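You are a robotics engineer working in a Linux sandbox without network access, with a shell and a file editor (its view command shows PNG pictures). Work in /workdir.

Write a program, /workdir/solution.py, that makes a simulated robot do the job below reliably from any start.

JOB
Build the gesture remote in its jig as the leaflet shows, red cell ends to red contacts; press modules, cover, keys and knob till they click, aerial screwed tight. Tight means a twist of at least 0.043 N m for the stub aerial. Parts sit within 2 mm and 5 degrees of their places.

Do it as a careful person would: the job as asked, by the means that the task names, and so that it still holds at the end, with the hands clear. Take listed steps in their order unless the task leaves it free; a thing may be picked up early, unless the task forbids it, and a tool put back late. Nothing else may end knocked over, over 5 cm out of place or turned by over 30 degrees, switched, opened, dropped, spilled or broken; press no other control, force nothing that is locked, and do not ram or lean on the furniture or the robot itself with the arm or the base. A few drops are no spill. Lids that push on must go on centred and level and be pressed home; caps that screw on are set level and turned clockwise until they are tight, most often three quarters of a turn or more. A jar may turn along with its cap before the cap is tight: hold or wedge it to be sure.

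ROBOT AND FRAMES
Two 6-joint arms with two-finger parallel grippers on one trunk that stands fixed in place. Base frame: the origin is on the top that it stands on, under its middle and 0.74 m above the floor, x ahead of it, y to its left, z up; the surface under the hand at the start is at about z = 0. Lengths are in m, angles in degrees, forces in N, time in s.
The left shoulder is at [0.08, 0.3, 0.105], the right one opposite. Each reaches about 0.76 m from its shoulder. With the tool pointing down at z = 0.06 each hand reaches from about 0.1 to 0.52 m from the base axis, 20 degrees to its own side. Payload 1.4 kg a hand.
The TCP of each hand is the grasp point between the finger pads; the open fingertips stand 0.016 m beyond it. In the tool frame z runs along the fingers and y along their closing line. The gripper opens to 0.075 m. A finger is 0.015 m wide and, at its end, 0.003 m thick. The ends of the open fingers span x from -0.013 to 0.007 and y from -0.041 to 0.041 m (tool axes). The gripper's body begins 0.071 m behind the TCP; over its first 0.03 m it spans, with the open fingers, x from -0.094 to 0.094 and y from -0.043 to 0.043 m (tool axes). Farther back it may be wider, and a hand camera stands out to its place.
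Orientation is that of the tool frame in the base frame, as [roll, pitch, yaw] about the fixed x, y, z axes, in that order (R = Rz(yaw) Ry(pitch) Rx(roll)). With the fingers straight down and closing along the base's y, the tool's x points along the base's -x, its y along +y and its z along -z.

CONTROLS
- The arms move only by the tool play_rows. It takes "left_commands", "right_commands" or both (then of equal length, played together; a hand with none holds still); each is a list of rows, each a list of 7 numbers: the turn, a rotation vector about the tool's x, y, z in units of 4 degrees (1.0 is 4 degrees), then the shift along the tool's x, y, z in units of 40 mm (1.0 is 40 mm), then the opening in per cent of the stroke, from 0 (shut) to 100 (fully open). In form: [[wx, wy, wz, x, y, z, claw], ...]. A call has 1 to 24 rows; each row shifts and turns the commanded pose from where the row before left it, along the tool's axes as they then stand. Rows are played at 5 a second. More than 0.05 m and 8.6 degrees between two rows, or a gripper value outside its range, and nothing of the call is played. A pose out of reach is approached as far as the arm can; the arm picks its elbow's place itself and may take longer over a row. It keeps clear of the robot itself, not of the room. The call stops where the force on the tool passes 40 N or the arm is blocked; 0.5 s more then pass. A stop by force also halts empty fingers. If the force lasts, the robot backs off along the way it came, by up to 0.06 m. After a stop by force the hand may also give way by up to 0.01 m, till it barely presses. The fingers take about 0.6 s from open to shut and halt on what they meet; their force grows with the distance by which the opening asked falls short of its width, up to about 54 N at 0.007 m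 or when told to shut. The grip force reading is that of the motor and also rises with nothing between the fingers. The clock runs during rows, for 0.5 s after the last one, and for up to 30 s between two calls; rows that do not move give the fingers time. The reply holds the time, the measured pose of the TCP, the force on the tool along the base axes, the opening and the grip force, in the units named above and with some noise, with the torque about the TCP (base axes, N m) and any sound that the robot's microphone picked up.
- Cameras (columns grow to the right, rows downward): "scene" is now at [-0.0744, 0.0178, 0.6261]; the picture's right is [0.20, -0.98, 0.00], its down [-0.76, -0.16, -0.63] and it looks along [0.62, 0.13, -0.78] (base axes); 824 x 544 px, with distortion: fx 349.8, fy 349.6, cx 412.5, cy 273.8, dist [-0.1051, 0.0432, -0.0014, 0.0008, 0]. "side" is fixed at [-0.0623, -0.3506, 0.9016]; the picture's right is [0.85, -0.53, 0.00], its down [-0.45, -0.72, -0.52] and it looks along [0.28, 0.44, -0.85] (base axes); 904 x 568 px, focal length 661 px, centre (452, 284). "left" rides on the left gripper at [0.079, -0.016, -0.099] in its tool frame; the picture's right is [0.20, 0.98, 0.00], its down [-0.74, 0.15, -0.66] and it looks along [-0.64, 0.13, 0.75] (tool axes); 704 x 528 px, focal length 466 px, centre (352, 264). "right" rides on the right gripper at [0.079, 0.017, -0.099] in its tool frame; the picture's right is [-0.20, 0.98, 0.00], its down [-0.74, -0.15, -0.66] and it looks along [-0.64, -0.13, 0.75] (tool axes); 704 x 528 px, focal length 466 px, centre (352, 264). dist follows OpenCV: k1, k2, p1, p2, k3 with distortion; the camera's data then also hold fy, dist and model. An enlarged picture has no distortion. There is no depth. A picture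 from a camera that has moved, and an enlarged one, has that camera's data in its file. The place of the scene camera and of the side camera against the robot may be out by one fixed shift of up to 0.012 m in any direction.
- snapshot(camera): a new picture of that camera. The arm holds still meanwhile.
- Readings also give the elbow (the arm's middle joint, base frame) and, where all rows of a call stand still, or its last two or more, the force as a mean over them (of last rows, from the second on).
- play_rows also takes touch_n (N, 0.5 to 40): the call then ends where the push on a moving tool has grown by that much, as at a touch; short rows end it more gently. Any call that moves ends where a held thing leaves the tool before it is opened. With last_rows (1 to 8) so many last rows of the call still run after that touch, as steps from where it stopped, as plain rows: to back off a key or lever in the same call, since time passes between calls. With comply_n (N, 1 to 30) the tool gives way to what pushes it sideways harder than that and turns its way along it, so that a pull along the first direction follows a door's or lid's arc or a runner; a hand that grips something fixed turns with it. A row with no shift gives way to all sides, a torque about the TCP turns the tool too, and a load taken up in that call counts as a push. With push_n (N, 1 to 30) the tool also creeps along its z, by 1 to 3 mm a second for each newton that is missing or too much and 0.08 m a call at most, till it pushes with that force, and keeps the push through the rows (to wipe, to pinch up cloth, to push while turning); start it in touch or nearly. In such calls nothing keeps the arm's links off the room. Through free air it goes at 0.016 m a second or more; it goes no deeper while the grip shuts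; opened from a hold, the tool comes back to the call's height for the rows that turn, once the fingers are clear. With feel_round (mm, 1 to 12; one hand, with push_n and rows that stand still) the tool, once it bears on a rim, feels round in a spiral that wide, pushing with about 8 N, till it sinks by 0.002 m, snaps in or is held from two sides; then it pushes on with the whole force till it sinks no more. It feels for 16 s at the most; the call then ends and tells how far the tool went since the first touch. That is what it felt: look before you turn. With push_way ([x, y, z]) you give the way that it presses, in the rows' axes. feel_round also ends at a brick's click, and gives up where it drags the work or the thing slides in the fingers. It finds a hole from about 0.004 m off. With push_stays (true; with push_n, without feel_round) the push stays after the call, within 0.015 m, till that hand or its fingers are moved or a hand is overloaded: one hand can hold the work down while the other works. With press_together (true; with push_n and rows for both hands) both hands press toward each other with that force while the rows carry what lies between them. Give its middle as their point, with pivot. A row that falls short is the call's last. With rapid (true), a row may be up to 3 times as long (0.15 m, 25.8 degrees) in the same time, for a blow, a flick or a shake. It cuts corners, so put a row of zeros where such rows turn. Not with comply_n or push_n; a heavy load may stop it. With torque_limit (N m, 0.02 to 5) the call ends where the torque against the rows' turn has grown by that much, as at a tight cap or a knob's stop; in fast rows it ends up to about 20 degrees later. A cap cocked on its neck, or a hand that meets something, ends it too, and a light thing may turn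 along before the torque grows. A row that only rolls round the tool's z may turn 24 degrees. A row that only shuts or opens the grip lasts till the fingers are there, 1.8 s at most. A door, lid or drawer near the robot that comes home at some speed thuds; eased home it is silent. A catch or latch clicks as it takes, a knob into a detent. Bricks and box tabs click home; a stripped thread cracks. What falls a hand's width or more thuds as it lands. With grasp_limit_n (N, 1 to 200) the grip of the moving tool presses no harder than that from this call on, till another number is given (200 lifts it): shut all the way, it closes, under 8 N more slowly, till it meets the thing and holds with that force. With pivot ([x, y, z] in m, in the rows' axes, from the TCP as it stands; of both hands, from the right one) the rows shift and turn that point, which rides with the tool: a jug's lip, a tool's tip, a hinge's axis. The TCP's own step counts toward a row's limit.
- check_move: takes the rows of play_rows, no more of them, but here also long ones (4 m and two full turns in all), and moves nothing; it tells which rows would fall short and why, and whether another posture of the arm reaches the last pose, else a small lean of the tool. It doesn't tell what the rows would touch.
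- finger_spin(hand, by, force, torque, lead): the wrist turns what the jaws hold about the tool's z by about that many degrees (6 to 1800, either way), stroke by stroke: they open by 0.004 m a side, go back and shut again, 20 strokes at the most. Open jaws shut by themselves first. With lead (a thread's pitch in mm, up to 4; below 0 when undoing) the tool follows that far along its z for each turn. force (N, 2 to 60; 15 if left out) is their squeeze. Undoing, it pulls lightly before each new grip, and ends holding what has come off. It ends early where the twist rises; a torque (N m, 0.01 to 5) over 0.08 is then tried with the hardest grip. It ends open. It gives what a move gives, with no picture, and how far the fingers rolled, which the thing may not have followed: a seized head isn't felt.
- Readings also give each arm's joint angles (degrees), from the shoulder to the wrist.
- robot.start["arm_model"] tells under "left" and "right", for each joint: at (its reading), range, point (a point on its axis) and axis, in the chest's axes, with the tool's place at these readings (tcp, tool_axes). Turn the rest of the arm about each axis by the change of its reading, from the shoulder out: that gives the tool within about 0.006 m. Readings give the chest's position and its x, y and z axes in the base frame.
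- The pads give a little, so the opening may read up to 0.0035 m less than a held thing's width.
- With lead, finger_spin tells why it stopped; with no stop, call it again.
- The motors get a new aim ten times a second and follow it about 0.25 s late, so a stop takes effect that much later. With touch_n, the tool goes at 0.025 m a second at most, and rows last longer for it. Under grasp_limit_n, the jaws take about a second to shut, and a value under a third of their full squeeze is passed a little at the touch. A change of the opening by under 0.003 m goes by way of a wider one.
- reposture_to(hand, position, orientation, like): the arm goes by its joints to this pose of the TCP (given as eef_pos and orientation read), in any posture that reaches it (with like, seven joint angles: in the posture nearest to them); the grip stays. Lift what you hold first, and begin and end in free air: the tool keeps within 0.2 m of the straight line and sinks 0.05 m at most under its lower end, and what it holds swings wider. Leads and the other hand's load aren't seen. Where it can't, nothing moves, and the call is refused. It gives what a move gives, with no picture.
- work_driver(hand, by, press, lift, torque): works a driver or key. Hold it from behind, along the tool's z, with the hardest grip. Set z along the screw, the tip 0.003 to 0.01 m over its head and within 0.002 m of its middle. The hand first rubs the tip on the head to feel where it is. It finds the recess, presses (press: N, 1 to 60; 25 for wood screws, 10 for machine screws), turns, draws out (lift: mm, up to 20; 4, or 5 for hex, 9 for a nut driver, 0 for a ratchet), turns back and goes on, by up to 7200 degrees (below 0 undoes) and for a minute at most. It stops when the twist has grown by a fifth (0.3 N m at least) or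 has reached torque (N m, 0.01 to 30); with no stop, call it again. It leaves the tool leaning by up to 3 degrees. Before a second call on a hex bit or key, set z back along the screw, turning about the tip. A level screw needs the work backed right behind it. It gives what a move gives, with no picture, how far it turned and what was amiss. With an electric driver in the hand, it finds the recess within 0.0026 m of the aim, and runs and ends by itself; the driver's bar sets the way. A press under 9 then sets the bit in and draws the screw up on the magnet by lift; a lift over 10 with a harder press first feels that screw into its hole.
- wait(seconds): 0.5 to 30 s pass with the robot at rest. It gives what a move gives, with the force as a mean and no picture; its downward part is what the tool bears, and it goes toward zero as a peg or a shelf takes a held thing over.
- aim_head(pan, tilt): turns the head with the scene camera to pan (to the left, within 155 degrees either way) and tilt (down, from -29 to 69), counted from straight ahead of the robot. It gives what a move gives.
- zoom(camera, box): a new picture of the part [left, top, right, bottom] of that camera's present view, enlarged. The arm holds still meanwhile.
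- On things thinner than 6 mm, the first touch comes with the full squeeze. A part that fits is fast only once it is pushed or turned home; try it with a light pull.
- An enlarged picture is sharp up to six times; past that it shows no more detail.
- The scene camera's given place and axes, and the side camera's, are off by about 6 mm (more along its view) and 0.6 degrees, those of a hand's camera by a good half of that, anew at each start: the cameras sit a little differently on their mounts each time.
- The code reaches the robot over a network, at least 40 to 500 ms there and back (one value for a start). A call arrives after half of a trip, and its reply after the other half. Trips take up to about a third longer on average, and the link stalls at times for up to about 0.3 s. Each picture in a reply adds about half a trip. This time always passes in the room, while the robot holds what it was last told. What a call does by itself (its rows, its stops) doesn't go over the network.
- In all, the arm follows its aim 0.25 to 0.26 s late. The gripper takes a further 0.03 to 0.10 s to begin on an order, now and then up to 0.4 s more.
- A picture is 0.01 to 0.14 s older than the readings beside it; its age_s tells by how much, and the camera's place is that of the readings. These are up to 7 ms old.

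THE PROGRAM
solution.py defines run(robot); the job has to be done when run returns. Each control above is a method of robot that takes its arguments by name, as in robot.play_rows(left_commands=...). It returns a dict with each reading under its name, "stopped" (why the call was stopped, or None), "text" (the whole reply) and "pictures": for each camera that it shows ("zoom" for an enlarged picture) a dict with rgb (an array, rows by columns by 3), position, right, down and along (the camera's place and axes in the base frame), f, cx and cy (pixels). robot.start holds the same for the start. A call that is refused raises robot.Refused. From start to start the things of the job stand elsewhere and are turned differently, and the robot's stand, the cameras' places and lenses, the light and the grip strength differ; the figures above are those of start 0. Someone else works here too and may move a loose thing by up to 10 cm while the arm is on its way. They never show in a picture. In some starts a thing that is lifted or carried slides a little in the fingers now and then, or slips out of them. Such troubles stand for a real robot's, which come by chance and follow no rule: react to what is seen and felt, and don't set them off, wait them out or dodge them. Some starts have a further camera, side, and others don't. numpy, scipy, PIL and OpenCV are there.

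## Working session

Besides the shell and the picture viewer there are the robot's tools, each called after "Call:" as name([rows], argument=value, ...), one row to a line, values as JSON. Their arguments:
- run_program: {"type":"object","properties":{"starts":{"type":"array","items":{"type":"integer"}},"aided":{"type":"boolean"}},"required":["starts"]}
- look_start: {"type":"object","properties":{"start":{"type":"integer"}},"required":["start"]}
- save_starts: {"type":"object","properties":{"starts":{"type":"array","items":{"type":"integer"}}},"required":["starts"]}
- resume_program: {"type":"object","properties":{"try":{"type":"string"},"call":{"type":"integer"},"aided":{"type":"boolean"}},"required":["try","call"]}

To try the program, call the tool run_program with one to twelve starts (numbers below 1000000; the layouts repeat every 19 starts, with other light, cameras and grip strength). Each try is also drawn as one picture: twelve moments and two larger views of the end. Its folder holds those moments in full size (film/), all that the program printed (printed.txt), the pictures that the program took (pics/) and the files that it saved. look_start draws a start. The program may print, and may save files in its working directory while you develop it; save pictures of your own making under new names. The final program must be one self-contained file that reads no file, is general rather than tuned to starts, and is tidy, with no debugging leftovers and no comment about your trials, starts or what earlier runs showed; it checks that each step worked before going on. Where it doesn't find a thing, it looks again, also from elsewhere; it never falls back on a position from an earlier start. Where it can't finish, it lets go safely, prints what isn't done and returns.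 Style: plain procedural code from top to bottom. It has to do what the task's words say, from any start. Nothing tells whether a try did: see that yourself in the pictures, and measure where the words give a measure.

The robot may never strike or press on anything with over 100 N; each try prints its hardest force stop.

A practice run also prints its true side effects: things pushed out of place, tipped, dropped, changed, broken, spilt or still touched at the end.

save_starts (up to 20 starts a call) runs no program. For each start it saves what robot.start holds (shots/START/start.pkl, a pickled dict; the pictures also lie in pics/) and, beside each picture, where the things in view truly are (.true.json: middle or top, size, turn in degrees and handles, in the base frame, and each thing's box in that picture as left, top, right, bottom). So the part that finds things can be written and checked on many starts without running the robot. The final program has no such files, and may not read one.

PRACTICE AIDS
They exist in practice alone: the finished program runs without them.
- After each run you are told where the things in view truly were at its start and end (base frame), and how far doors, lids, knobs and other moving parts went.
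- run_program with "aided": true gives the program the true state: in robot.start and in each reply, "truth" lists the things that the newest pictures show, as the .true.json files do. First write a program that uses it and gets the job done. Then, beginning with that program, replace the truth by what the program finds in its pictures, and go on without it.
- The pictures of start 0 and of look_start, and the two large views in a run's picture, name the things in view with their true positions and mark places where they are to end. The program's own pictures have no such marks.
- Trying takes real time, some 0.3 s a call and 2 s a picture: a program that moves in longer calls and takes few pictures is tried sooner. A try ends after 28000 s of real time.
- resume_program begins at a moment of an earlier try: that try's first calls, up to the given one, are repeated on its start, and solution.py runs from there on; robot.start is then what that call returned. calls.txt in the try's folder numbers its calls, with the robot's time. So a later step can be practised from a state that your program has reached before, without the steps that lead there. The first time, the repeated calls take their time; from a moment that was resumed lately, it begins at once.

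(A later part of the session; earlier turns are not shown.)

Call:
run_program(starts=[115,116,117,118,120,121,122,124,125,126,128,130])

```text
start 115: the program ran to its end; ended at 1548 s after 971 calls; force stops 1, the hardest at 40 N; side effects: none; picture: runs/032_start115/film.png
truly, at the start (base frame, m): red-tipped cell middle [0.26, 0.418, 0.017], turned 109.0 degrees; red-tipped cell middle [0.154, -0.087, 0.007], turned -113.0 degrees; red-tipped cell middle [0.318, 0.38, 0.025], turned 87.0 degrees; main board middle [0.44, 0.275, 0.043], turned -90.0 degrees; tilt module middle [0.383, -0.279, 0.024], turned 122.0 degrees; screen module middle [0.349, -0.213, 0.025], turned 124.0 degrees; radio module middle [0.479, 0.004, 0.025], turned -172.0 degrees; buzzer middle [0.229, 0.323, 0.025], turned -4.0 degrees; remote cover middle [0.44, -0.155, 0.036], turned -90.0 degrees; blue key cap middle [0.175, -0.184, 0.006], turned -20.0 degrees; purple key cap middle [0.345, -0.11, 0.024], turned 95.0 degrees; yellow key cap middle [0.174, -0.083, 0.008], turned 174.0 degrees; green key cap middle [0.311, -0.126, 0.024], turned -85.0 degrees; red key cap middle [0.215, -0.314, 0.006], turned 6.0 degrees; white key cap middle [0.163, -0.261, 0.006], turned 83.0 degrees; speed knob middle [0.338, 0.222, 0.026], turned -70.0 degrees
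truly, at the end (base frame, m): red-tipped cell middle [0.378, 0.06, 0.028], turned -90.0 degrees; red-tipped cell middle [0.35, 0.06, 0.028], turned 90.0 degrees; red-tipped cell middle [0.322, 0.061, 0.028], turned -90.0 degrees; main board middle [0.351, 0.061, 0.052], turned -90.0 degrees; tilt module middle [0.381, 0.106, 0.045], turned 90.0 degrees; screen module middle [0.379, 0.061, 0.046], turned -91.0 degrees; radio module middle [0.38, 0.018, 0.045], turned -90.0 degrees; buzzer middle [0.331, 0.094, 0.046], turned 89.0 degrees; remote cover middle [0.35, 0.06, 0.049], turned -90.0 degrees; blue key cap middle [0.347, 0.069, 0.064], turned -22.0 degrees; purple key cap middle [0.346, 0.039, 0.064], turned 96.0 degrees; yellow key cap middle [0.346, 0.009, 0.064], turned -40.0 degrees; green key cap middle [0.318, 0.069, 0.064], turned 107.0 degrees; red key cap middle [0.317, 0.039, 0.064], turned -92.0 degrees; white key cap middle [0.317, 0.009, 0.064], turned -97.0 degrees; speed knob middle [0.331, 0.121, 0.066], turned -161.0 degrees
Trying again: the right hand was stopped.
The remote is built.

start 116: the program ran to its end; ended at 1416 s after 850 calls; force stops 0; side effects: none; picture: runs/032_start116/film.png
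truly, at the start (base frame, m): red-tipped cell middle [0.268, 0.392, 0.007], turned 56.0 degrees; red-tipped cell middle [0.145, -0.095, 0.007], turned -40.0 degrees; red-tipped cell middle [0.221, 0.062, 0.025], turned -23.0 degrees; main board middle [0.44, 0.225, 0.043], turned -90.0 degrees; tilt module middle [0.444, 0.067, 0.024], turned 38.0 degrees; screen module middle [0.334, -0.279, 0.025], turned -19.0 degrees; radio module middle [0.273, -0.365, 0.007], turned 86.0 degrees; buzzer middle [0.452, 0.126, 0.025], turned 87.0 degrees; remote cover middle [0.458, -0.241, 0.036], turned 98.0 degrees; blue key cap middle [0.496, -0.037, 0.024], turned 69.0 degrees; purple key cap middle [0.345, -0.377, 0.006], turned -144.0 degrees; yellow key cap middle [0.374, -0.099, 0.024], turned 125.0 degrees; green key cap middle [0.234, -0.186, 0.024], turned -158.0 degrees; red key cap middle [0.358, -0.182, 0.024], turned 149.0 degrees; white key cap middle [0.159, -0.143, 0.006], turned 19.0 degrees; speed knob middle [0.347, 0.372, 0.008], turned 171.0 degrees
truly, at the end (base frame, m): red-tipped cell middle [0.322, 0.01, 0.028], turned -90.0 degrees; red-tipped cell middle [0.351, 0.01, 0.028], turned 90.0 degrees; red-tipped cell middle [0.379, 0.01, 0.028], turned -90.0 degrees; main board middle [0.351, 0.011, 0.052], turned -90.0 degrees; tilt module middle [0.381, 0.056, 0.045], turned -92.0 degrees; screen module middle [0.379, 0.011, 0.046], turned 89.0 degrees; radio module middle [0.381, -0.032, 0.045], turned -91.0 degrees; remote cover middle [0.351, 0.011, 0.049], turned -90.0 degrees; blue key cap middle [0.347, 0.019, 0.064], turned -41.0 degrees; purple key cap middle [0.347, -0.011, 0.064], turned -55.0 degrees; yellow key cap middle [0.347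, -0.041, 0.064], turned -65.0 degrees; green key cap middle [0.318, 0.019, 0.064], turned 82.0 degrees; red key cap middle [0.318, -0.011, 0.064], turned -86.0 degrees; white key cap middle [0.318, -0.041, 0.064], turned -104.0 degrees; speed knob middle [0.331, 0.071, 0.066], turned 23.0 degrees; stub aerial middle [0.385, -0.058, 0.098], turned -7.0 degrees
Trying again: the fingers did not get round the blue key.
Trying again: the fingers did not get round the blue key.
Trying again: the yellow key is not where it was.
The remote is built.

start 117: the program ran to its end; ended at 1977 s after 1063 calls; force stops 1, the hardest at 40 N; side effects: none; picture: runs/032_start117/film.png
truly, at the start (base frame, m): red-tipped cell middle [0.101, 0.109, 0.007], turned -17.0 degrees; red-tipped cell middle [0.146, 0.047, 0.021], turned 8.0 degrees; red-tipped cell middle [0.17, 0.137, 0.025], turned -160.0 degrees; main board middle [0.39, 0.275, 0.043], turned -90.0 degrees; tilt module middle [0.4, -0.03, 0.024], turned -174.0 degrees; screen module middle [0.205, 0.05, 0.025], turned -89.0 degrees; radio module middle [0.136, -0.13, 0.009], turned -53.0 degrees; buzzer middle [0.226, 0.43, 0.008], turned 28.0 degrees; remote cover middle [0.358, -0.22, 0.036], turned 86.0 degrees; blue key cap middle [0.188, -0.038, 0.024], turned 0.0 degrees; purple key cap middle [0.386, 0.05, 0.024], turned 79.0 degrees; yellow key cap middle [0.155, -0.303, 0.006], turned 137.0 degrees; green key cap middle [0.138, -0.087, 0.008], turned -66.0 degrees; red key cap middle [0.193, -0.313, 0.006], turned 171.0 degrees; white key cap middle [0.09, -0.094, 0.006], turned 35.0 degrees; speed knob middle [0.188, 0.382, 0.026], turned -47.0 degrees
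truly, at the end (base frame, m): red-tipped cell middle [0.272, 0.061, 0.028], turned -90.0 degrees; red-tipped cell middle [0.3, 0.061, 0.028], turned 90.0 degrees; red-tipped cell middle [0.328, 0.06, 0.028], turned -90.0 degrees; main board middle [0.3, 0.061, 0.052], turned -91.0 degrees; tilt module middle [0.331, 0.105, 0.045], turned 88.0 degrees; screen module middle [0.328, 0.06, 0.046], turned -91.0 degrees; radio module middle [0.33, 0.017, 0.046], turned 89.0 degrees; buzzer middle [0.28, 0.094, 0.046], turned 178.0 degrees; remote cover middle [0.3, 0.06, 0.049], turned -90.0 degrees; blue key cap middle [0.296, 0.069, 0.064], turned 98.0 degrees; purple key cap middle [0.296, 0.039, 0.064], turned 73.0 degrees; yellow key cap middle [0.296, 0.009, 0.064], turned 121.0 degrees; green key cap middle [0.267, 0.069, 0.064], turned -8.0 degrees; red key cap middle [0.267, 0.039, 0.064], turned 22.0 degrees; white key cap middle [0.267, 0.009, 0.064], turned -50.0 degrees; speed knob middle [0.281, 0.121, 0.066], turned 134.0 degrees
Trying again: the cell is not where it was.
Trying again: the cell lies awkwardly in the fingers.
Trying again: the cell lies awkwardly in the fingers.
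Trying again: the right hand was stopped.
The remote is built.

start 118: the program ran to its end; ended at 1275 s after 824 calls; force stops 0; side effects: none; picture: runs/032_start118/film.png
truly, at the start (base frame, m): red-tipped cell middle [0.168, 0.166, 0.007], turned -53.0 degrees; red-tipped cell middle [0.153, 0.23, 0.007], turned -31.0 degrees; red-tipped cell middle [0.155, 0.211, 0.007], turned 146.0 degrees; main board middle [0.44, 0.175, 0.043], turned -90.0 degrees; tilt module middle [0.185, -0.418, 0.006], turned 28.0 degrees; screen module middle [0.25, -0.398, 0.012], turned -46.0 degrees; radio module middle [0.16, 0.058, 0.007], turned -26.0 degrees; buzzer middle [0.218, 0.222, 0.025], turned -163.0 degrees; remote cover middle [0.347, -0.23, 0.036], turned 13.0 degrees; blue key cap middle [0.247, -0.101, 0.024], turned 139.0 degrees; purple key cap middle [0.175, -0.193, 0.006], turned -34.0 degrees; yellow key cap middle [0.188, -0.269, 0.006], turned -61.0 degrees; green key cap middle [0.345, -0.393, 0.006], turned 41.0 degrees; red key cap middle [0.483, -0.164, 0.024], turned -39.0 degrees; white key cap middle [0.255, -0.067, 0.024], turned 36.0 degrees; speed knob middle [0.192, -0.085, 0.008], turned -54.0 degrees
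truly, at the end (base frame, m): red-tipped cell middle [0.322, -0.04, 0.028], turned -90.0 degrees; red-tipped cell middle [0.35, -0.04, 0.028], turned 90.0 degrees; red-tipped cell middle [0.378, -0.04, 0.028], turned -90.0 degrees; main board middle [0.35, -0.04, 0.052], turned -91.0 degrees; tilt module middle [0.381, 0.004, 0.045], turned 92.0 degrees; screen module middle [0.378, -0.041, 0.046], turned 89.0 degrees; radio module middle [0.38, -0.084, 0.045], turned 89.0 degrees; buzzer middle [0.33, -0.007, 0.046], turned 180.0 degrees; remote cover middle [0.35, -0.04, 0.049], turned -90.0 degrees; blue key cap middle [0.346, -0.032, 0.064], turned 144.0 degrees; purple key cap middle [0.346, -0.062, 0.064], turned -5.0 degrees; yellow key cap middle [0.345, -0.092, 0.064], turned -111.0 degrees; green key cap middle [0.317, -0.032, 0.064], turned -144.0 degrees; red key cap middle [0.317, -0.062, 0.064], turned -34.0 degrees; white key cap middle [0.316, -0.092, 0.064], turned -129.0 degrees; speed knob middle [0.331, 0.02, 0.066], turned 169.0 degrees
The remote is built.

start 120: the program ran to its end; ended at 1622 s after 874 calls; force stops 0; side effects: none; picture: runs/032_start120/film.png
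truly, at the start (base frame, m): red-tipped cell middle [0.205, 0.135, 0.025], turned -74.0 degrees; red-tipped cell middle [0.222, 0.035, 0.025], turned 50.0 degrees; red-tipped cell middle [0.286, 0.299, 0.025], turned -168.0 degrees; main board middle [0.44, 0.275, 0.043], turned -90.0 degrees; tilt module middle [0.157, -0.038, 0.006], turned -164.0 degrees; screen module middle [0.159, -0.272, 0.007], turned -17.0 degrees; radio module middle [0.168, -0.128, 0.007], turned 38.0 degrees; buzzer middle [0.4, 0.389, 0.025], turned 42.0 degrees; remote cover middle [0.377, -0.23, 0.036], turned 87.0 degrees; blue key cap middle [0.26, -0.328, 0.006], turned 28.0 degrees; purple key cap middle [0.464, -0.132, 0.024], turned -91.0 degrees; yellow key cap middle [0.473, -0.033, 0.024], turned -101.0 degrees; green key cap middle [0.3, -0.113, 0.024], turned -60.0 degrees; red key cap middle [0.264, -0.024, 0.024], turned 37.0 degrees; white key cap middle [0.452, -0.081, 0.024], turned 89.0 degrees; speed knob middle [0.171, 0.227, 0.008], turned -57.0 degrees
truly, at the end (base frame, m): red-tipped cell middle [0.378, 0.061, 0.028], turned -90.0 degrees; red-tipped cell middle [0.35, 0.061, 0.028], turned 90.0 degrees; red-tipped cell middle [0.322, 0.061, 0.028], turned -90.0 degrees; main board middle [0.351, 0.061, 0.052], turned -90.0 degrees; tilt module middle [0.381, 0.106, 0.045], turned 89.0 degrees; screen module middle [0.379, 0.061, 0.046], turned -90.0 degrees; radio module middle [0.38, 0.018, 0.046], turned -90.0 degrees; buzzer middle [0.331, 0.094, 0.046], turned -180.0 degrees; remote cover middle [0.351, 0.061, 0.049], turned -90.0 degrees; blue key cap middle [0.347, 0.069, 0.064], turned -50.0 degrees; purple key cap middle [0.347, 0.039, 0.064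], turned -78.0 degrees; yellow key cap middle [0.346, 0.009, 0.064], turned 145.0 degrees; green key cap middle [0.318, 0.069, 0.064], turned -43.0 degrees; red key cap middle [0.318, 0.039, 0.064], turned 115.0 degrees; white key cap middle [0.317, 0.009, 0.064], turned -46.0 degrees; speed knob middle [0.331, 0.121, 0.066], turned 152.0 degrees
The remote is built.

start 121: the program ran to its end; ended at 1658 s after 1107 calls; force stops 0; side effects: none; picture: runs/032_start121/film.png
truly, at the start (base frame, m): red-tipped cell middle [0.146, 0.222, 0.007], turned 165.0 degrees; red-tipped cell middle [0.142, -0.095, 0.007], turned 157.0 degrees; red-tipped cell middle [0.337, 0.341, 0.025], turned 59.0 degrees; main board middle [0.44, 0.275, 0.043], turned -90.0 degrees; tilt module middle [0.227, 0.207, 0.024], turned 45.0 degrees; screen module middle [0.182, 0.016, 0.009], turned -69.0 degrees; radio module middle [0.268, -0.226, 0.025], turned -2.0 degrees; buzzer middle [0.246, 0.108, 0.025], turned 175.0 degrees; remote cover middle [0.426, -0.14, 0.036], turned -107.0 degrees; blue key cap middle [0.357, -0.286, 0.008], turned -180.0 degrees; purple key cap middle [0.143, -0.135, 0.006], turned -87.0 degrees; yellow key cap middle [0.18, -0.13, 0.006], turned 157.0 degrees; green key cap middle [0.393, -0.275, 0.024], turned 171.0 degrees; red key cap middle [0.19, -0.224, 0.006], turned -96.0 degrees; white key cap middle [0.31, -0.261, 0.024], turned 35.0 degrees; speed knob middle [0.369, 0.418, 0.012], turned 3.0 degrees
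truly, at the end (base frame, m): red-tipped cell middle [0.322, 0.06, 0.028], turned -90.0 degrees; red-tipped cell middle [0.378, 0.06, 0.028], turned -90.0 degrees; main board middle [0.35, 0.061, 0.052], turned -91.0 degrees; tilt module middle [0.381, 0.105, 0.045], turned -93.0 degrees; screen module middle [0.378, 0.06, 0.046], turned 90.0 degrees; radio module middle [0.38, 0.017, 0.045], turned 89.0 degrees; buzzer middle [0.33, 0.094, 0.046], turned -1.0 degrees; remote cover middle [0.35, 0.06, 0.049], turned -90.0 degrees; blue key cap middle [0.346, 0.069, 0.064], turned -102.0 degrees; purple key cap middle [0.346, 0.039, 0.064], turned -120.0 degrees; yellow key cap middle [0.346, 0.009, 0.064], turned -168.0 degrees; green key cap middle [0.317, 0.069, 0.064], turned 27.0 degrees; red key cap middle [0.317, 0.039, 0.064], turned -70.0 degrees; white key cap middle [0.317, 0.009, 0.064], turned 82.0 degrees; speed knob middle [0.331, 0.121, 0.066], turned 120.0 degrees; stub aerial middle [0.383, -0.009, 0.098], turned 4.0 degrees
Trying again: the tilt module slipped from the fingers.
Trying again: the fingers did not get round the tilt module.
Trying again: the fingers did not get round the tilt module.
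Trying again: the fingers did not get round the tilt module.
Trying again: the blue key was cornered.
Trying again: the fingers did not get round the blue key.
Trying again: the fingers did not get round the blue key.
The remote is built.

start 122: the program ran to its end; ended at 1330 s after 754 calls; force stops 0; side effects: none; picture: runs/032_start122/film.png
truly, at the start (base frame, m): red-tipped cell middle [0.241, 0.341, 0.025], turned 178.0 degrees; red-tipped cell middle [0.161, -0.096, 0.007], turned 165.0 degrees; red-tipped cell middle [0.376, -0.134, 0.025], turned -70.0 degrees; main board middle [0.44, 0.225, 0.043], turned -90.0 degrees; tilt module middle [0.505, 0.08, 0.024], turned -69.0 degrees; screen module middle [0.438, -0.036, 0.025], turned 97.0 degrees; radio module middle [0.204, -0.368, 0.007], turned 111.0 degrees; buzzer middle [0.358, 0.329, 0.025], turned 82.0 degrees; remote cover middle [0.402, -0.342, 0.034], turned 131.0 degrees; blue key cap middle [0.242, -0.034, 0.024], turned 19.0 degrees; purple key cap middle [0.224, -0.173, 0.024], turned -25.0 degrees; yellow key cap middle [0.487, -0.218, 0.024], turned 105.0 degrees; green key cap middle [0.285, -0.343, 0.006], turned 148.0 degrees; red key cap middle [0.485, -0.142, 0.024], turned 123.0 degrees; white key cap middle [0.176, -0.06, 0.006], turned -168.0 degrees; speed knob middle [0.369, 0.294, 0.026], turned -81.0 degrees
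truly, at the end (base frame, m): red-tipped cell middle [0.35, 0.011, 0.028], turned 90.0 degrees; red-tipped cell middle [0.323, 0.011, 0.028], turned -90.0 degrees; red-tipped cell middle [0.378, 0.011, 0.028], turned -90.0 degrees; main board middle [0.351, 0.011, 0.052], turned -90.0 degrees; tilt module middle [0.381, 0.056, 0.045], turned -91.0 degrees; screen module middle [0.379, 0.011, 0.046], turned 90.0 degrees; radio module middle [0.381, -0.032, 0.045], turned -90.0 degrees; buzzer middle [0.331, 0.044, 0.046], turned -91.0 degrees; remote cover middle [0.35, 0.01, 0.049], turned -90.0 degrees; blue key cap middle [0.347, 0.019, 0.064], turned -31.0 degrees; purple key cap middle [0.347, -0.011, 0.064], turned 48.0 degrees; yellow key cap middle [0.347, -0.041, 0.064], turned 144.0 degrees; green key cap middle [0.318, 0.019, 0.064], turned 43.0 degrees; red key cap middle [0.318, -0.011, 0.064], turned 3.0 degrees; white key cap middle [0.318, -0.041, 0.064], turned 156.0 degrees; speed knob middle [0.331, 0.071, 0.066], turned 88.0 degrees
The remote is built.

start 124: the program ran to its end; ended at 896 s after 474 calls; force stops 0; side effects: none; picture: runs/032_start124/film.png
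truly, at the start (base frame, m): red-tipped cell middle [0.28, -0.213, 0.025], turned 131.0 degrees; red-tipped cell middle [0.287, 0.189, 0.025], turned 126.0 degrees; red-tipped cell middle [0.113, 0.306, 0.007], turned -105.0 degrees; main board middle [0.44, 0.175, 0.043], turned -90.0 degrees; tilt module middle [0.142, -0.062, 0.006], turned -25.0 degrees; screen module middle [0.177, -0.173, 0.009], turned 148.0 degrees; radio module middle [0.5, 0.006, 0.025], turned 148.0 degrees; buzzer middle [0.319, 0.282, 0.025], turned 118.0 degrees; remote cover middle [0.433, -0.294, 0.036], turned 7.0 degrees; blue key cap middle [0.215, -0.018, 0.024], turned -26.0 degrees; purple key cap middle [0.348, -0.429, 0.006], turned 78.0 degrees; yellow key cap middle [0.211, -0.362, 0.024], turned 82.0 degrees; green key cap middle [0.346, -0.173, 0.024], turned 113.0 degrees; red key cap middle [0.218, -0.12, 0.024], turned 124.0 degrees; white key cap middle [0.217, -0.268, 0.024], turned -47.0 degrees; speed knob middle [0.165, 0.209, 0.008], turned 134.0 degrees
truly, at the end (base frame, m): red-tipped cell middle [0.378, -0.04, 0.028], turned -90.0 degrees; red-tipped cell middle [0.35, -0.04, 0.028], turned 90.0 degrees; red-tipped cell middle [0.113, 0.306, 0.007], turned -105.0 degrees; main board middle [0.44, 0.175, 0.043], turned -90.0 degrees; tilt module middle [0.142, -0.062, 0.006], turned -25.0 degrees; screen module middle [0.177, -0.173, 0.009], turned 148.0 degrees; radio module middle [0.5, 0.006, 0.025], turned 148.0 degrees; buzzer middle [0.319, 0.282, 0.025], turned 118.0 degrees; remote cover middle [0.433, -0.294, 0.036], turned 8.0 degrees; blue key cap middle [0.215, -0.018, 0.024], turned -26.0 degrees; purple key cap middle [0.348, -0.429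, 0.006], turned 78.0 degrees; yellow key cap middle [0.211, -0.362, 0.024], turned 82.0 degrees; green key cap middle [0.346, -0.173, 0.024], turned 113.0 degrees; red key cap middle [0.218, -0.12, 0.024], turned 124.0 degrees; white key cap middle [0.217, -0.268, 0.024], turned -47.0 degrees; speed knob middle [0.165, 0.209, 0.008], turned 134.0 degrees
Trying again: the cell slipped from the fingers.
Trying again: no way to grip the cell.
Trying again: no way to grip the cell.
Trying again: no way to grip the cell.
Trying again: no way to grip the cell.
Trying again: no way to grip the cell.
Trying again: no way to grip the cell.
Trying again: no way to grip the cell.
Trying again: no way to grip the cell.
Trying again: no way to grip the cell.
Trying again: no way to grip the cell.
Trying again: no way to grip the cell.
Trying again: no way to grip the cell.
Stopped: gave up on the cell.
Not fitted: cell, board, screen module, tilt module, radio module, buzzer, cover, blue key, purple key, yellow key, green key, red key, white key, knob, aerial.

start 125: the program ran to its end; ended at 1389 s after 820 calls; force stops 0; side effects: none; picture: runs/032_start125/film.png
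truly, at the start (base frame, m): red-tipped cell middle [0.404, 0.238, 0.007], turned -176.0 degrees; red-tipped cell middle [0.185, -0.236, 0.007], turned 75.0 degrees; red-tipped cell middle [0.239, 0.059, 0.025], turned -109.0 degrees; main board middle [0.44, -0.025, 0.043], turned -90.0 degrees; tilt module middle [0.345, -0.413, 0.024], turned 33.0 degrees; screen module middle [0.234, -0.366, 0.025], turned -131.0 degrees; radio module middle [0.292, -0.642, 0.007], turned 159.0 degrees; buzzer middle [0.146, -0.18, 0.007], turned 162.0 degrees; remote cover middle [0.44, -0.455, 0.036], turned -90.0 degrees; blue key cap middle [0.371, -0.349, 0.024], turned 89.0 degrees; purple key cap middle [0.274, -0.528, 0.024], turned 82.0 degrees; yellow key cap middle [0.332, -0.525, 0.024], turned -117.0 degrees; green key cap middle [0.181, -0.462, 0.006], turned 179.0 degrees; red key cap middle [0.428, -0.257, 0.024], turned -96.0 degrees; white key cap middle [0.329, -0.609, 0.006], turned 11.0 degrees; speed knob middle [0.15, 0.015, 0.008], turned -156.0 degrees
truly, at the end (base frame, m): red-tipped cell middle [0.35, -0.24, 0.028], turned 90.0 degrees; red-tipped cell middle [0.378, -0.24, 0.028], turned -90.0 degrees; main board middle [0.35, -0.24, 0.052], turned -90.0 degrees; tilt module middle [0.381, -0.195, 0.045], turned -89.0 degrees; screen module middle [0.378, -0.24, 0.046], turned -90.0 degrees; radio module middle [0.38, -0.283, 0.045], turned -91.0 degrees; remote cover middle [0.35, -0.24, 0.049], turned -91.0 degrees; blue key cap middle [0.347, -0.232, 0.064], turned 164.0 degrees; purple key cap middle [0.346, -0.262, 0.064], turned 80.0 degrees; yellow key cap middle [0.346, -0.292, 0.064], turned -41.0 degrees; green key cap middle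 [0.318, -0.232, 0.064], turned -137.0 degrees; red key cap middle [0.317, -0.262, 0.064], turned 168.0 degrees; white key cap middle [0.317, -0.292, 0.064], turned -159.0 degrees; speed knob middle [0.331, -0.18, 0.066], turned 25.0 degrees; stub aerial middle [0.384, -0.309, 0.098], turned 82.0 degrees; yellow duster middle [0.138, -0.972, 0.026], its own corners [[0.203, -1.039, 0.014], [0.099, -1.053, 0.009], [0.035, -0.914, 0.024], [0.228, -0.945, 0.019]], 29% lying open
Trying again: the cell is not where it was.
The remote is built.

start 126: the program ran to its end; ended at 1428 s after 938 calls; force stops 0; side effects: none; picture: runs/032_start126/film.png
truly, at the start (base frame, m): red-tipped cell middle [0.142, 0.117, 0.007], turned -93.0 degrees; red-tipped cell middle [0.219, -0.025, 0.025], turned -116.0 degrees; red-tipped cell middle [0.449, -0.108, 0.025], turned -64.0 degrees; main board middle [0.44, 0.175, 0.043], turned -90.0 degrees; tilt module middle [0.278, -0.202, 0.024], turned 96.0 degrees; screen module middle [0.19, -0.23, 0.009], turned -88.0 degrees; radio module middle [0.266, 0.002, 0.025], turned -137.0 degrees; buzzer middle [0.502, -0.012, 0.025], turned -84.0 degrees; remote cover middle [0.44, -0.255, 0.036], turned -90.0 degrees; blue key cap middle [0.351, -0.187, 0.024], turned -48.0 degrees; purple key cap middle [0.295, -0.248, 0.024], turned -52.0 degrees; yellow key cap middle [0.244, -0.388, 0.008], turned 1.0 degrees; green key cap middle [0.178, -0.11, 0.006], turned 128.0 degrees; red key cap middle [0.287, -0.387, 0.008], turned -179.0 degrees; white key cap middle [0.289, -0.42, 0.006], turned -70.0 degrees; speed knob middle [0.179, 0.231, 0.008], turned -157.0 degrees
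truly, at the end (base frame, m): red-tipped cell middle [0.322, -0.04, 0.028], turned -90.0 degrees; red-tipped cell middle [0.35, -0.04, 0.028], turned 90.0 degrees; red-tipped cell middle [0.378, -0.04, 0.028], turned -90.0 degrees; main board middle [0.351, -0.04, 0.052], turned -90.0 degrees; tilt module middle [0.381, 0.005, 0.045], turned 91.0 degrees; screen module middle [0.379, -0.04, 0.046], turned 90.0 degrees; radio module middle [0.38, -0.083, 0.045], turned -90.0 degrees; remote cover middle [0.35, -0.04, 0.049], turned -90.0 degrees; blue key cap middle [0.347, -0.032, 0.064], turned -142.0 degrees; purple key cap middle [0.346, -0.062, 0.064], turned -52.0 degrees; yellow key cap middle [0.346, -0.092, 0.064], turned 153.0 degrees; green key cap middle [0.318, -0.032, 0.064], turned -104.0 degrees; red key cap middle [0.317, -0.062, 0.064], turned 46.0 degrees; white key cap middle [0.317, -0.092, 0.064], turned -50.0 degrees; speed knob middle [0.331, 0.02, 0.066], turned 96.0 degrees; stub aerial middle [0.384, -0.109, 0.098], turned -25.0 degrees
Trying again: the white key is not where it was.
The remote is built.

start 128: the program ran to its end; ended at 1502 s after 1043 calls; force stops 0; side effects: none; picture: runs/032_start128/film.png
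truly, at the start (base frame, m): red-tipped cell middle [0.194, 0.13, 0.019], turned -16.0 degrees; red-tipped cell middle [0.38, -0.168, 0.025], turned -54.0 degrees; red-tipped cell middle [0.328, 0.318, 0.017], turned -98.0 degrees; main board middle [0.44, 0.175, 0.043], turned -90.0 degrees; tilt module middle [0.188, -0.051, 0.006], turned 171.0 degrees; screen module middle [0.149, -0.172, 0.007], turned -95.0 degrees; radio module middle [0.238, -0.058, 0.025], turned 10.0 degrees; buzzer middle [0.38, 0.284, 0.025], turned 111.0 degrees; remote cover middle [0.416, -0.373, 0.036], turned 32.0 degrees; blue key cap middle [0.278, -0.236, 0.024], turned 119.0 degrees; purple key cap middle [0.176, 0.016, 0.006], turned 25.0 degrees; yellow key cap middle [0.14, -0.08, 0.006], turned 120.0 degrees; green key cap middle [0.218, -0.009, 0.024], turned 128.0 degrees; red key cap middle [0.328, -0.239, 0.024], turned 119.0 degrees; white key cap middle [0.191, -0.363, 0.006], turned 162.0 degrees; speed knob middle [0.156, 0.185, 0.008], turned 16.0 degrees
truly, at the end (base frame, m): red-tipped cell middle [0.322, -0.039, 0.028], turned -90.0 degrees; red-tipped cell middle [0.378, -0.04, 0.028], turned -90.0 degrees; red-tipped cell middle [0.35, -0.039, 0.028], turned 90.0 degrees; main board middle [0.35, -0.04, 0.052], turned -90.0 degrees; tilt module middle [0.381, 0.005, 0.045], turned -91.0 degrees; screen module middle [0.378, -0.04, 0.046], turned -91.0 degrees; radio module middle [0.38, -0.083, 0.045], turned 90.0 degrees; buzzer middle [0.331, -0.006, 0.046], turned 89.0 degrees; remote cover middle [0.35, -0.04, 0.049], turned -91.0 degrees; blue key cap middle [0.346, -0.032, 0.064], turned -4.0 degrees; purple key cap middle [0.346, -0.062,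 0.064], turned 31.0 degrees; yellow key cap middle [0.346, -0.092, 0.064], turned -150.0 degrees; green key cap middle [0.317, -0.031, 0.064], turned 125.0 degrees; red key cap middle [0.317, -0.061, 0.064], turned -2.0 degrees; white key cap middle [0.317, -0.091, 0.064], turned 93.0 degrees; speed knob middle [0.331, 0.021, 0.066], turned 31.0 degrees
The remote is built.

start 130: the program ran to its end; ended at 1316 s after 902 calls; force stops 0; side effects: none; picture: runs/032_start130/film.png
truly, at the start (base frame, m): red-tipped cell middle [0.454, -0.094, 0.025], turned 136.0 degrees; red-tipped cell middle [0.207, 0.126, 0.025], turned -23.0 degrees; red-tipped cell middle [0.141, 0.003, 0.007], turned -178.0 degrees; main board middle [0.44, 0.175, 0.043], turned -90.0 degrees; tilt module middle [0.369, 0.096, 0.024], turned -157.0 degrees; screen module middle [0.187, -0.288, 0.012], turned 43.0 degrees; radio module middle [0.439, 0.008, 0.025], turned 99.0 degrees; buzzer middle [0.359, 0.18, 0.025], turned 130.0 degrees; remote cover middle [0.44, -0.313, 0.036], turned -99.0 degrees; blue key cap middle [0.332, -0.239, 0.024], turned 127.0 degrees; purple key cap middle [0.219, 0.017, 0.024], turned -148.0 degrees; yellow key cap middle [0.336, -0.34, 0.024], turned 45.0 degrees; green key cap middle [0.266, -0.35, 0.024], turned -90.0 degrees; red key cap middle [0.222, -0.42, 0.008], turned -17.0 degrees; white key cap middle [0.153, -0.212, 0.006], turned -18.0 degrees; speed knob middle [0.284, 0.323, 0.008], turned 61.0 degrees
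truly, at the end (base frame, m): red-tipped cell middle [0.322, -0.039, 0.028], turned -90.0 degrees; red-tipped cell middle [0.35, -0.039, 0.028], turned 90.0 degrees; main board middle [0.35, -0.04, 0.052], turned -91.0 degrees; tilt module middle [0.381, 0.005, 0.045], turned 87.0 degrees; screen module middle [0.378, -0.04, 0.046], turned -91.0 degrees; radio module middle [0.38, -0.083, 0.045], turned 90.0 degrees; buzzer middle [0.33, -0.006, 0.046], turned 89.0 degrees; remote cover middle [0.35, -0.04, 0.049], turned -90.0 degrees; blue key cap middle [0.346, -0.031, 0.064], turned 38.0 degrees; purple key cap middle [0.346, -0.061, 0.064], turned -146.0 degrees; yellow key cap middle [0.345, -0.091, 0.064], turned 138.0 degrees; green key cap middle [0.317, -0.031, 0.064], turned 151.0 degrees; red key cap middle [0.317, -0.061, 0.064], turned -175.0 degrees; white key cap middle [0.316, -0.091, 0.064], turned 67.0 degrees; speed knob middle [0.331, 0.021, 0.066], turned -148.0 degrees; stub aerial middle [0.383, -0.109, 0.098], turned -114.0 degrees
Trying again: the screen module was cornered.
Trying again: the screen module was cornered.
Trying again: the red key is not where it was.
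The remote is built.
```

```bash
cd /workdir; rm -rf runs/*/pics; ./lg 32 124 400 'cell' | grep -E 'found|plan|look|ERR' | tail -22 | cut -c1-170; for s in 115 117; do echo; grep -n -B14 -A6 'hand was stopped' runs/032_start$s/log.txt | cut -c1-220; done
```

```text
  768  125 plan cell none [111.1 309.7 7.2] 0.59
  782  126 look cell None None None None
  782  135 ERR 454 no way to grip the cell 
  782  136 plan cell none [111.1 309.7 7.2] 0.59
  794  136 look cell None None None None
  794  147 ERR 456 no way to grip the cell 
  794  147 plan cell none [111.1 309.7 7.2] 0.59
  810  148 look cell None None None None
  810  150 ERR 459 no way to grip the cell 
  810  151 plan cell none [111.1 309.7 7.2] 0.59
  818  152 look cell None None None None
  818  166 ERR 462 no way to grip the cell 
  818  167 plan cell none [111.1 309.7 7.2] 0.59
  836  168 look cell None None None None
  836  184 ERR 464 no way to grip the cell 
  836  185 plan cell none [111.1 309.7 7.2] 0.59
  857  186 look cell None None None None
  857  202 ERR 467 no way to grip the cell 
  857  203 plan cell none [111.1 309.7 7.2] 0.59
  880  204 look cell None None None None
  880  207 ERR 470 no way to grip the cell 
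  880  207 ERR 470 gave up on the cell 

556-  808   78 pushed 16 [-1.0 1.1 -0.9] False
557-  808   78 release gap 5.00
558-  813   78 locate right 0.70 [1.4 -0.5 -0.8 -0.0 0.2 -0.1]
559-  813   78 remote 0.43 [0.1 0.1 0.0 0.1 0.0 0.2]
560-  813   78   view 120 aim
561-  813   78 placed cover [105.7 102.1 102.0] 0.64 [-0.6 -0.1 1.6 0.2 0.9 -0.1] off 1.80
562-  813   78   view 121 placed cover
563-  820   78    sink 17 [-0.5 -0.6 17.4] [-0.2 0.1 -0.1] F 0.70
564-  821   78    sink 13 [1.1 0.6 14.8] [0.1 -0.1 -0.1] F 2.10
565-  822   78    sink 9 [0.0 0.4 7.5] [-0.1 0.0 -0.1] F 2.10
566-  823   79    sink 5 [-0.1 -0.5 5.6] [-0.1 0.0 -0.1] F 1.50
567-  827   79 pressed 10 [-1.1 -0.4 2.4] False
568-  829   79 pressed 18 [-1.4 -0.0 0.9] False
569-  831   79   reply 523 stopped in row 7 (right hand): the force on the tool passed its limit at 40 N (the readings are from after the {'heard': 'snap'} F [0.4 0.0 0.0] [-0.4 -1.4 3.8]
570:  831   79 ERR 523 the right hand was stopped 
571-  831   79 checkpoint 523 after cover
572-  846   79 locate left 0.80 [-0.1 -0.9 1.5 0.4 0.4 -0.5]
573-  846   79 remote 0.58 [0.1 -0.4 0.1 -0.0 0.0 -0.1]
574-  846   79   view 122 aim
575-  846   79 placed cover [113.2 107.5 107.5] 0.73 [0.0 -0.2 -0.4 0.2 0.2 -0.3] off 0.68
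576-  846   79   view 123 placed cover

723- 1168  122 pushed 16 [0.3 -0.6 0.4] False
724- 1168  122 release gap 5.00
725- 1174  122 locate right 0.67 [-0.8 -0.2 0.1 -0.0 -0.0 -0.1]
726- 1174  122 remote 0.37 [0.0 -0.1 -0.0 0.0 0.0 -0.1]
727- 1174  122   view 159 aim
728- 1174  123 placed cover [67.8 97.4 97.3] 0.61 [-0.6 1.2 3.3 1.0 -1.7 0.6] off 5.29
729- 1174  123   view 160 placed cover
730- 1182  123    sink 17 [0.2 0.7 17.7] [0.1 -0.2 0.0] F 2.30
731- 1183  123    sink 13 [0.1 0.1 12.8] [0.0 -0.2 0.0] F 1.70
732- 1185  123    sink 9 [-0.1 -0.1 8.5] [0.0 -0.2 0.0] F 2.20
733- 1186  123    sink 5 [-0.5 0.5 5.9] [0.1 -0.3 -0.0] F 1.80
734- 1190  123 pressed 10 [-0.4 0.2 2.4] False
735- 1192  123 pressed 18 [-0.5 0.2 1.1] False
736- 1194  123   reply 639 stopped in row 4 (right hand): the force on the tool passed its limit at 40 N (the readings are from after the {'heard': 'snap'} F [0.7 -0.5 -0.7] [-1.1 -2.4 2.1]
737: 1194  123 ERR 639 the right hand was stopped 
738- 1194  123 checkpoint 639 after cover
739- 1208  123 locate left 0.67 [0.5 -1.2 0.1 -0.3 0.4 -0.0]
740- 1208  123 remote 0.54 [-0.0 -0.1 -0.0 -0.0 -0.0 -0.2]
741- 1208  123   view 161 aim
742- 1208  123 placed cover [99.6 96.2 78.8] 0.59 [0.0 -0.3 -1.0 0.1 0.5 0.0] off 0.47
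743- 1208  123   view 162 placed cover
```

```bash
cd /workdir && for s in 115 116 117 118 120 121 122 125 126 128 130; do echo "== $s"; awk '/over cover/{p=1} p&&/lowered|pushed|pressed|placed cover \[|snap|DONE|NOT YET/{print} /DONE cover/{exit}' runs/032_start$s/log.txt | sed -e 's/placed cover \[[^]]*\]/placed/' -e 's/reply .*heard/heard/' | cut -c11-100; done
```

```text
== 115
 lowered cover [-1.0 -0.2 3.4]
 pushed 7 [-0.2 -0.0 3.1] False
 pushed 11 [-1.0 0.8 -0.7] False
 pushed 16 [-1.0 1.1 -0.9] False
 placed 0.64 [-0.6 -0.1 1.6 0.2 0.9 -0.1] off 1.80
 pressed 10 [-1.1 -0.4 2.4] False
 pressed 18 [-1.4 -0.0 0.9] False
   heard': 'snap'} F [0.4 0.0 0.0] [-0.4 -1.4 3.8]
 placed 0.73 [0.0 -0.2 -0.4 0.2 0.2 -0.3] off 0.68
 DONE cover fast True off 0.68
== 116
 lowered cover [-0.5 0.2 1.2]
 pushed 7 [-1.7 1.2 -0.7] False
 pushed 11 [-0.9 1.0 -1.5] False
   heard': 'snap'} F [0.9 -0.7 0.0] [1.3 1.9 18.9]
 pushed 16 [-0.5 1.2 -4.7] True
 placed 0.62 [-0.3 0.6 -0.8 -0.4 0.1 0.2] off 0.71
 DONE cover fast True off 0.71
== 117
 lowered cover [-0.1 -0.7 3.1]
 pushed 7 [-0.7 -0.5 2.5] False
 pushed 11 [0.3 -0.4 1.9] False
 pushed 16 [0.3 -0.6 0.4] False
 placed 0.61 [-0.6 1.2 3.3 1.0 -1.7 0.6] off 5.29
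 pressed 10 [-0.4 0.2 2.4] False
 pressed 18 [-0.5 0.2 1.1] False
   heard': 'snap'} F [0.7 -0.5 -0.7] [-1.1 -2.4 2.1]
 placed 0.59 [0.0 -0.3 -1.0 0.1 0.5 0.0] off 0.47
 DONE cover fast True off 0.47
== 118
 lowered cover [1.1 0.7 1.0]
   heard': 'snap'} F [-0.3 -0.2 -0.5] [1.9 2.3 9.1]
 pushed 7 [0.7 0.4 -2.2] True
 placed 0.74 [0.3 -0.2 -0.4 -0.1 0.1 -0.0] off 0.22
 DONE cover fast True off 0.22
== 120
   heard': 'snap'} F [0.3 0.0 1.4] [3.6 2.9 3.1]
 lowered cover [-0.1 1.0 -1.4]
 placed 0.69 [0.0 0.8 -1.1 -0.1 -0.1 0.2] off 0.51
 DONE cover fast True off 0.51
== 121
 lowered cover [-0.1 -0.4 4.5]
   heard': 'snap'} F [0.6 2.3 1.6] [5.0 4.1 7.4]
 pushed 7 [-0.4 -0.1 -1.7] True
 placed 0.69 [-0.2 0.5 -0.8 -0.1 0.0 0.1] off 0.41
 DONE cover fast True off 0.41
== 122
 lowered cover [-0.2 0.8 2.7]
 pushed 7 [-0.5 1.1 2.5] False
 pushed 11 [-0.8 1.3 1.3] False
   heard': 'snap'} F [0.1 0.6 -0.4] [2.7 0.0 16.6]
 pushed 16 [-1.2 1.6 -3.9] True
 placed 0.74 [-0.3 0.1 -0.8 -0.0 0.0 0.2] off 0.83
 DONE cover fast True off 0.83
== 125
 lowered cover [2.6 0.5 1.0]
   heard': 'snap'} F [0.5 -0.1 -0.3] [2.9 3.7 8.9]
 pushed 7 [2.4 -0.1 -2.5] True
 placed 0.68 [-0.4 -0.1 -0.1 -0.0 0.4 -0.1] off 0.58
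 DONE cover fast True off 0.58
== 126
 lowered cover [0.2 -0.8 1.2]
   heard': 'snap'} F [-0.2 0.6 -0.4] [1.2 1.3 7.5]
 pushed 7 [0.5 -1.0 -3.0] True
 placed 0.64 [-0.3 -0.1 -1.0 -0.4 0.4 0.2] off 0.90
 DONE cover fast True off 0.90
== 128
 lowered cover [-0.9 -0.1 0.5]
 pushed 7 [-0.7 -0.8 -0.5] False
 pushed 11 [-1.0 -0.9 -1.2] False
 pushed 16 [-0.8 -1.2 -1.7] False
 placed 0.71 [0.1 -0.7 0.2 -1.5 0.3 -0.8] off 1.69
 pressed 10 [-0.0 1.0 0.8] False
 pressed 18 [-0.1 1.5 -0.7] False
 pressed 26 [-1.2 -0.2 -3.1] False
 placed 0.67 [1.1 -0.6 -1.5 -0.8 0.2 -0.4] off 0.96
   heard': 'snap'} F [0.6 -0.5 -0.1] [1.1 1.7 13.4]
 pressed 10 [-0.1 0.9 -2.7] True
 placed 0.73 [0.8 -0.4 -1.3 -0.0 -0.2 -0.4] off 0.89
 DONE cover fast True off 0.89
== 130
 lowered cover [-1.2 -0.7 3.6]
 pushed 7 [-0.9 -0.7 3.5] False
 pushed 11 [-0.5 -1.1 3.0] False
 pushed 16 [-0.3 -1.3 1.8] False
 placed 0.66 [-0.4 -0.3 1.7 0.0 0.9 -0.0] off 1.25
 pressed 10 [0.4 1.0 2.6] False
 pressed 18 [0.9 0.7 1.9] False
 pressed 26 [0.1 -0.6 -0.7] False
 placed 0.69 [-0.1 0.0 1.8 0.1 -0.7 -0.3] off 1.51
 pressed 10 [-0.2 1.0 2.1] False
   heard': 'snap'} F [0.3 -0.3 -0.4] [0.0 -0.4 18.1]
 pressed 18 [0.2 -0.3 -2.2] True
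 placed 0.73 [-0.0 1.1 -1.7 -0.3 -0.1 0.1] off 0.82
 DONE cover fast True off 0.82
```

```bash
cd /workdir && cat src/15_things.py
```

```text
# ---------------------------------------------------------------- the things of the job
# The remote's own frame has x to the right and y away, as in the leaflet, and begins under the tray's middle.

COLOURS = {
    'mat': (92, 121, 105), 'wood': (168, 141, 108), 'rim': (135, 100, 62), 'jig': (174, 149, 110),
    'tray': (190, 188, 185), 'board': (26, 88, 44), 'cover': (52, 53, 58), 'black': (27, 26, 27),
    'finger': (50, 49, 46), 'grey': (115, 122, 122), 'brass': (110, 100, 25), 'white': (232, 230, 228),
    'red': (160, 32, 26), 'orange': (200, 92, 16), 'yellow': (212, 170, 14), 'green': (46, 128, 60),
    'blue': (38, 76, 158), 'purple': (98, 55, 149), 'any': (np.nan,) * 3,
}
MATT = ('mat', 'wood', 'rim', 'jig')
MAT_TOP = 18 * MM
TABLE_ENDS = (-680, 612)
CELL_ROWS = {28: 1, 0: -1, -28: 1}
PINS = [(-68, 36), (68, -20)]
KEYS = {'blue': (-8, -4), 'purple': (22, -4), 'yellow': (52, -4), 'green': (-8, -33), 'red': (22, -33), 'white': (52, -33)}
KNOB, STUD, BUZZER = (-60, -20), (69, 34), (-33, -20)
TRAY_FLOOR, TRAY_RIM, BOARD_SEAT, COVER_SEAT, COVER_HEIGHT = 3.4, 17.5, 18.9, 13.6, 26

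TABLE = [box('wood', 0, 0, -60, -18, 2400, 2400)]
MAT = [box('mat', 0, 15, -0.05, 0, 680, 320), box('rim', 0, 15, -18, -0.05, 680, 320)]
PEGS = [box('jig', x, y + dy, 0, 4.5, 5.5, 3.5) for x in (-170, -130) for y in (-38, -74, -110) for dy in (-8.5, 8.5)]
RAILS = [box('jig', x, 90, 0, 10, 8, 70) for x in (-255, -175)]
LEAFLET = [box('any', 0, 288 + rise / 3, -18, rise + 20, 2400, 200) for rise in range(-18, 260, 20)]
WALL = [box('any', TABLE_ENDS[0] - 200, 0, -18, 1000, 400, 2400)]
JIG = walls('jig', 0, 0, 0, 8.8, 184.7, 120.8, 7.2)
TRAY = [box('tray', 0, 0, 0, TRAY_FLOOR, 160.8, 96.8)] + walls('tray', 0, 0, 0, TRAY_RIM, 168, 104, 3.6)
TRAY_INSIDE = (
    [cone('tray', x, y, TRAY_FLOOR, BOARD_SEAT, 7, sides=12)
     for x, y in [(68, 36), (-68, -36), (40, 0), (-40, 0), (0, 42), (0, -42)]]
    + [cone('tray', x, y, z0, z1, across, sides=12)
       for x, y in PINS for z0, z1, across in [(TRAY_FLOOR, BOARD_SEAT, 10), (BOARD_SEAT, 25, 4.2)]]
    + [box('red' if end == red else 'black', 27 * end, y, TRAY_FLOOR, 14.7, 2.9, 16)
       for y, red in CELL_ROWS.items() for end in (-1, 1)]
    + [box('tray', x, y + dy, TRAY_FLOOR, 10.5, 6, 3.3) for y in CELL_ROWS for x in (-20, 20) for dy in (-8.85, 8.85)]
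    + [box('red', 11 * red, y, TRAY_FLOOR, TRAY_FLOOR + 0.1, *size)
       for y, red in CELL_ROWS.items() for size in [(6.4, 1.2), (1.2, 6.4)]])
STEMS = ([cone('grey', x, y, 21, 27, 4.4, sides=12) for x, y in KEYS.values()]
         + [cone('any', *KNOB, 21, 29, 5.8, sides=12), cone('brass', *STUD, 21, 29, 4.8, sides=12)])
BOARD = ([box('board', 0, 0, 0, 1.6, 152, 88)] + [cone('any', x, y, 1.6, 1.65, 5.1, sides=12) for x, y in PINS]
         + [solid for x, y in KEYS.values()
            for solid in (box('black', x, y, 1.6, 11, 12, 12), cone('grey', x, y, 11, 21, 8, sides=12))]
         + [box('any', *KNOB, 1.6, 9.6, 14, 14), cone('any', *KNOB, 9.6, 21, 8.2, sides=12),
            cone('any', *STUD, 1.6, 21, 8, sides=12), box('black', *BUZZER, 1.6, 7.4, 6, 6)]
         + [box('black', x, y, 1.6, 7.4, wide, 3.6) for x, y, wide in [(-45, 30, 12), (0, 28, 30), (43, 30, 16)]]
         + [box('black', -48, 4, 1.6, 3, 14, 9), box('black', -28, 6, 1.6, 3, 7, 5)] + STEMS)
COVER = ([box('cover', 0, 0, 0, COVER_HEIGHT, 168, 104)] + walls('cover', 0, 28, COVER_HEIGHT, 36, 60, 36, 3)
         + [cone('any', x, y, COVER_HEIGHT, COVER_HEIGHT + 0.05, 10) for x, y in list(KEYS.values()) + [KNOB, STUD]]
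         + [box('any', 0, 28, COVER_HEIGHT, COVER_HEIGHT + 0.05, 46, 22)])
CELL = set_at(pose(R=turn(ASIDE, 90)), [cone(colour, 0, 0, *sizes, sides=24) for colour, *sizes in [
    ('any', -24.9, -24.8, 10.6), ('black', -24.8, 9.7, 13.95), ('red', 9.7, 23, 13.95), ('any', 23, 23.1, 10.6), ('any', 23.1, 25.1, 5)]])
AERIAL = [cone('brass', 0, 0, 0, 9, 12.8, sides=24), cone('black', 0, 0, 9, 32, 13, sides=24),
          cone('black', 0, 0, 32, 78, 13, 9.1, sides=24), cone('black', 0, 0, 78, 81, 9.1, 6.3, sides=24)]
BUZZER_BODY = (walls('black', 0, 0, 0, 7, 12.7, 12.7, 2)
               + [cone('black', 0, 0, 7, 14.4, 16, sides=24), cone('grey', 0, 0, 14.4, 14.45, 3)])


def module_body(colour, plate, socket, body, top, chip_colour, chip):
    return (walls('black', 0, 0, 0, 7.2, *socket, 2) + [box(colour, 0, 0, 7.2, 8.4, *plate), box(colour, 0, 0, 8.4, top, *body),
                                                        box(chip_colour, 0, 0, top, top + chip[2], *chip[:2])])


def cap_body(colour, across, shoulder, top, across_top):
    return [cone('any', 0, 0, -0.05, 0, 7), cone(colour, 0, 0, 0, shoulder, across, sides=32),
            cone(colour, 0, 0, shoulder, top, across, across_top, sides=32)]


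def finger_solids(opening):
    """Both fingers in the tool frame, from rings of z, least x, most x, inner y and outer y."""
    rings = [(15.5, -4, 7, 0, 2), (6, -12.8, 6.9, -0.1, 4.2), (-10, -27, 7.1, 0.5, 6.4), (-35, -48.8, 7.6, 2, 16),
             (-57.5, -74, 8, 3, 25.3)]
    solids = []
    for side in (-1, 1):
        outlines = [np.array([[x, side * (opening / MM / 2 + y), z] for x, y in [(x1, y0), (x0, y0), (x0, y1), (x1, y1)]])
                    for z, x0, x1, y0, y1 in rings]
        solids += [('finger', upper, lower) for lower, upper in zip(outlines, outlines[1:])]
    return solids


PALM = [box('finger', -38, 0, -85, -57, 94, 130)]
FINGERTIP = 15.5 * MM
```

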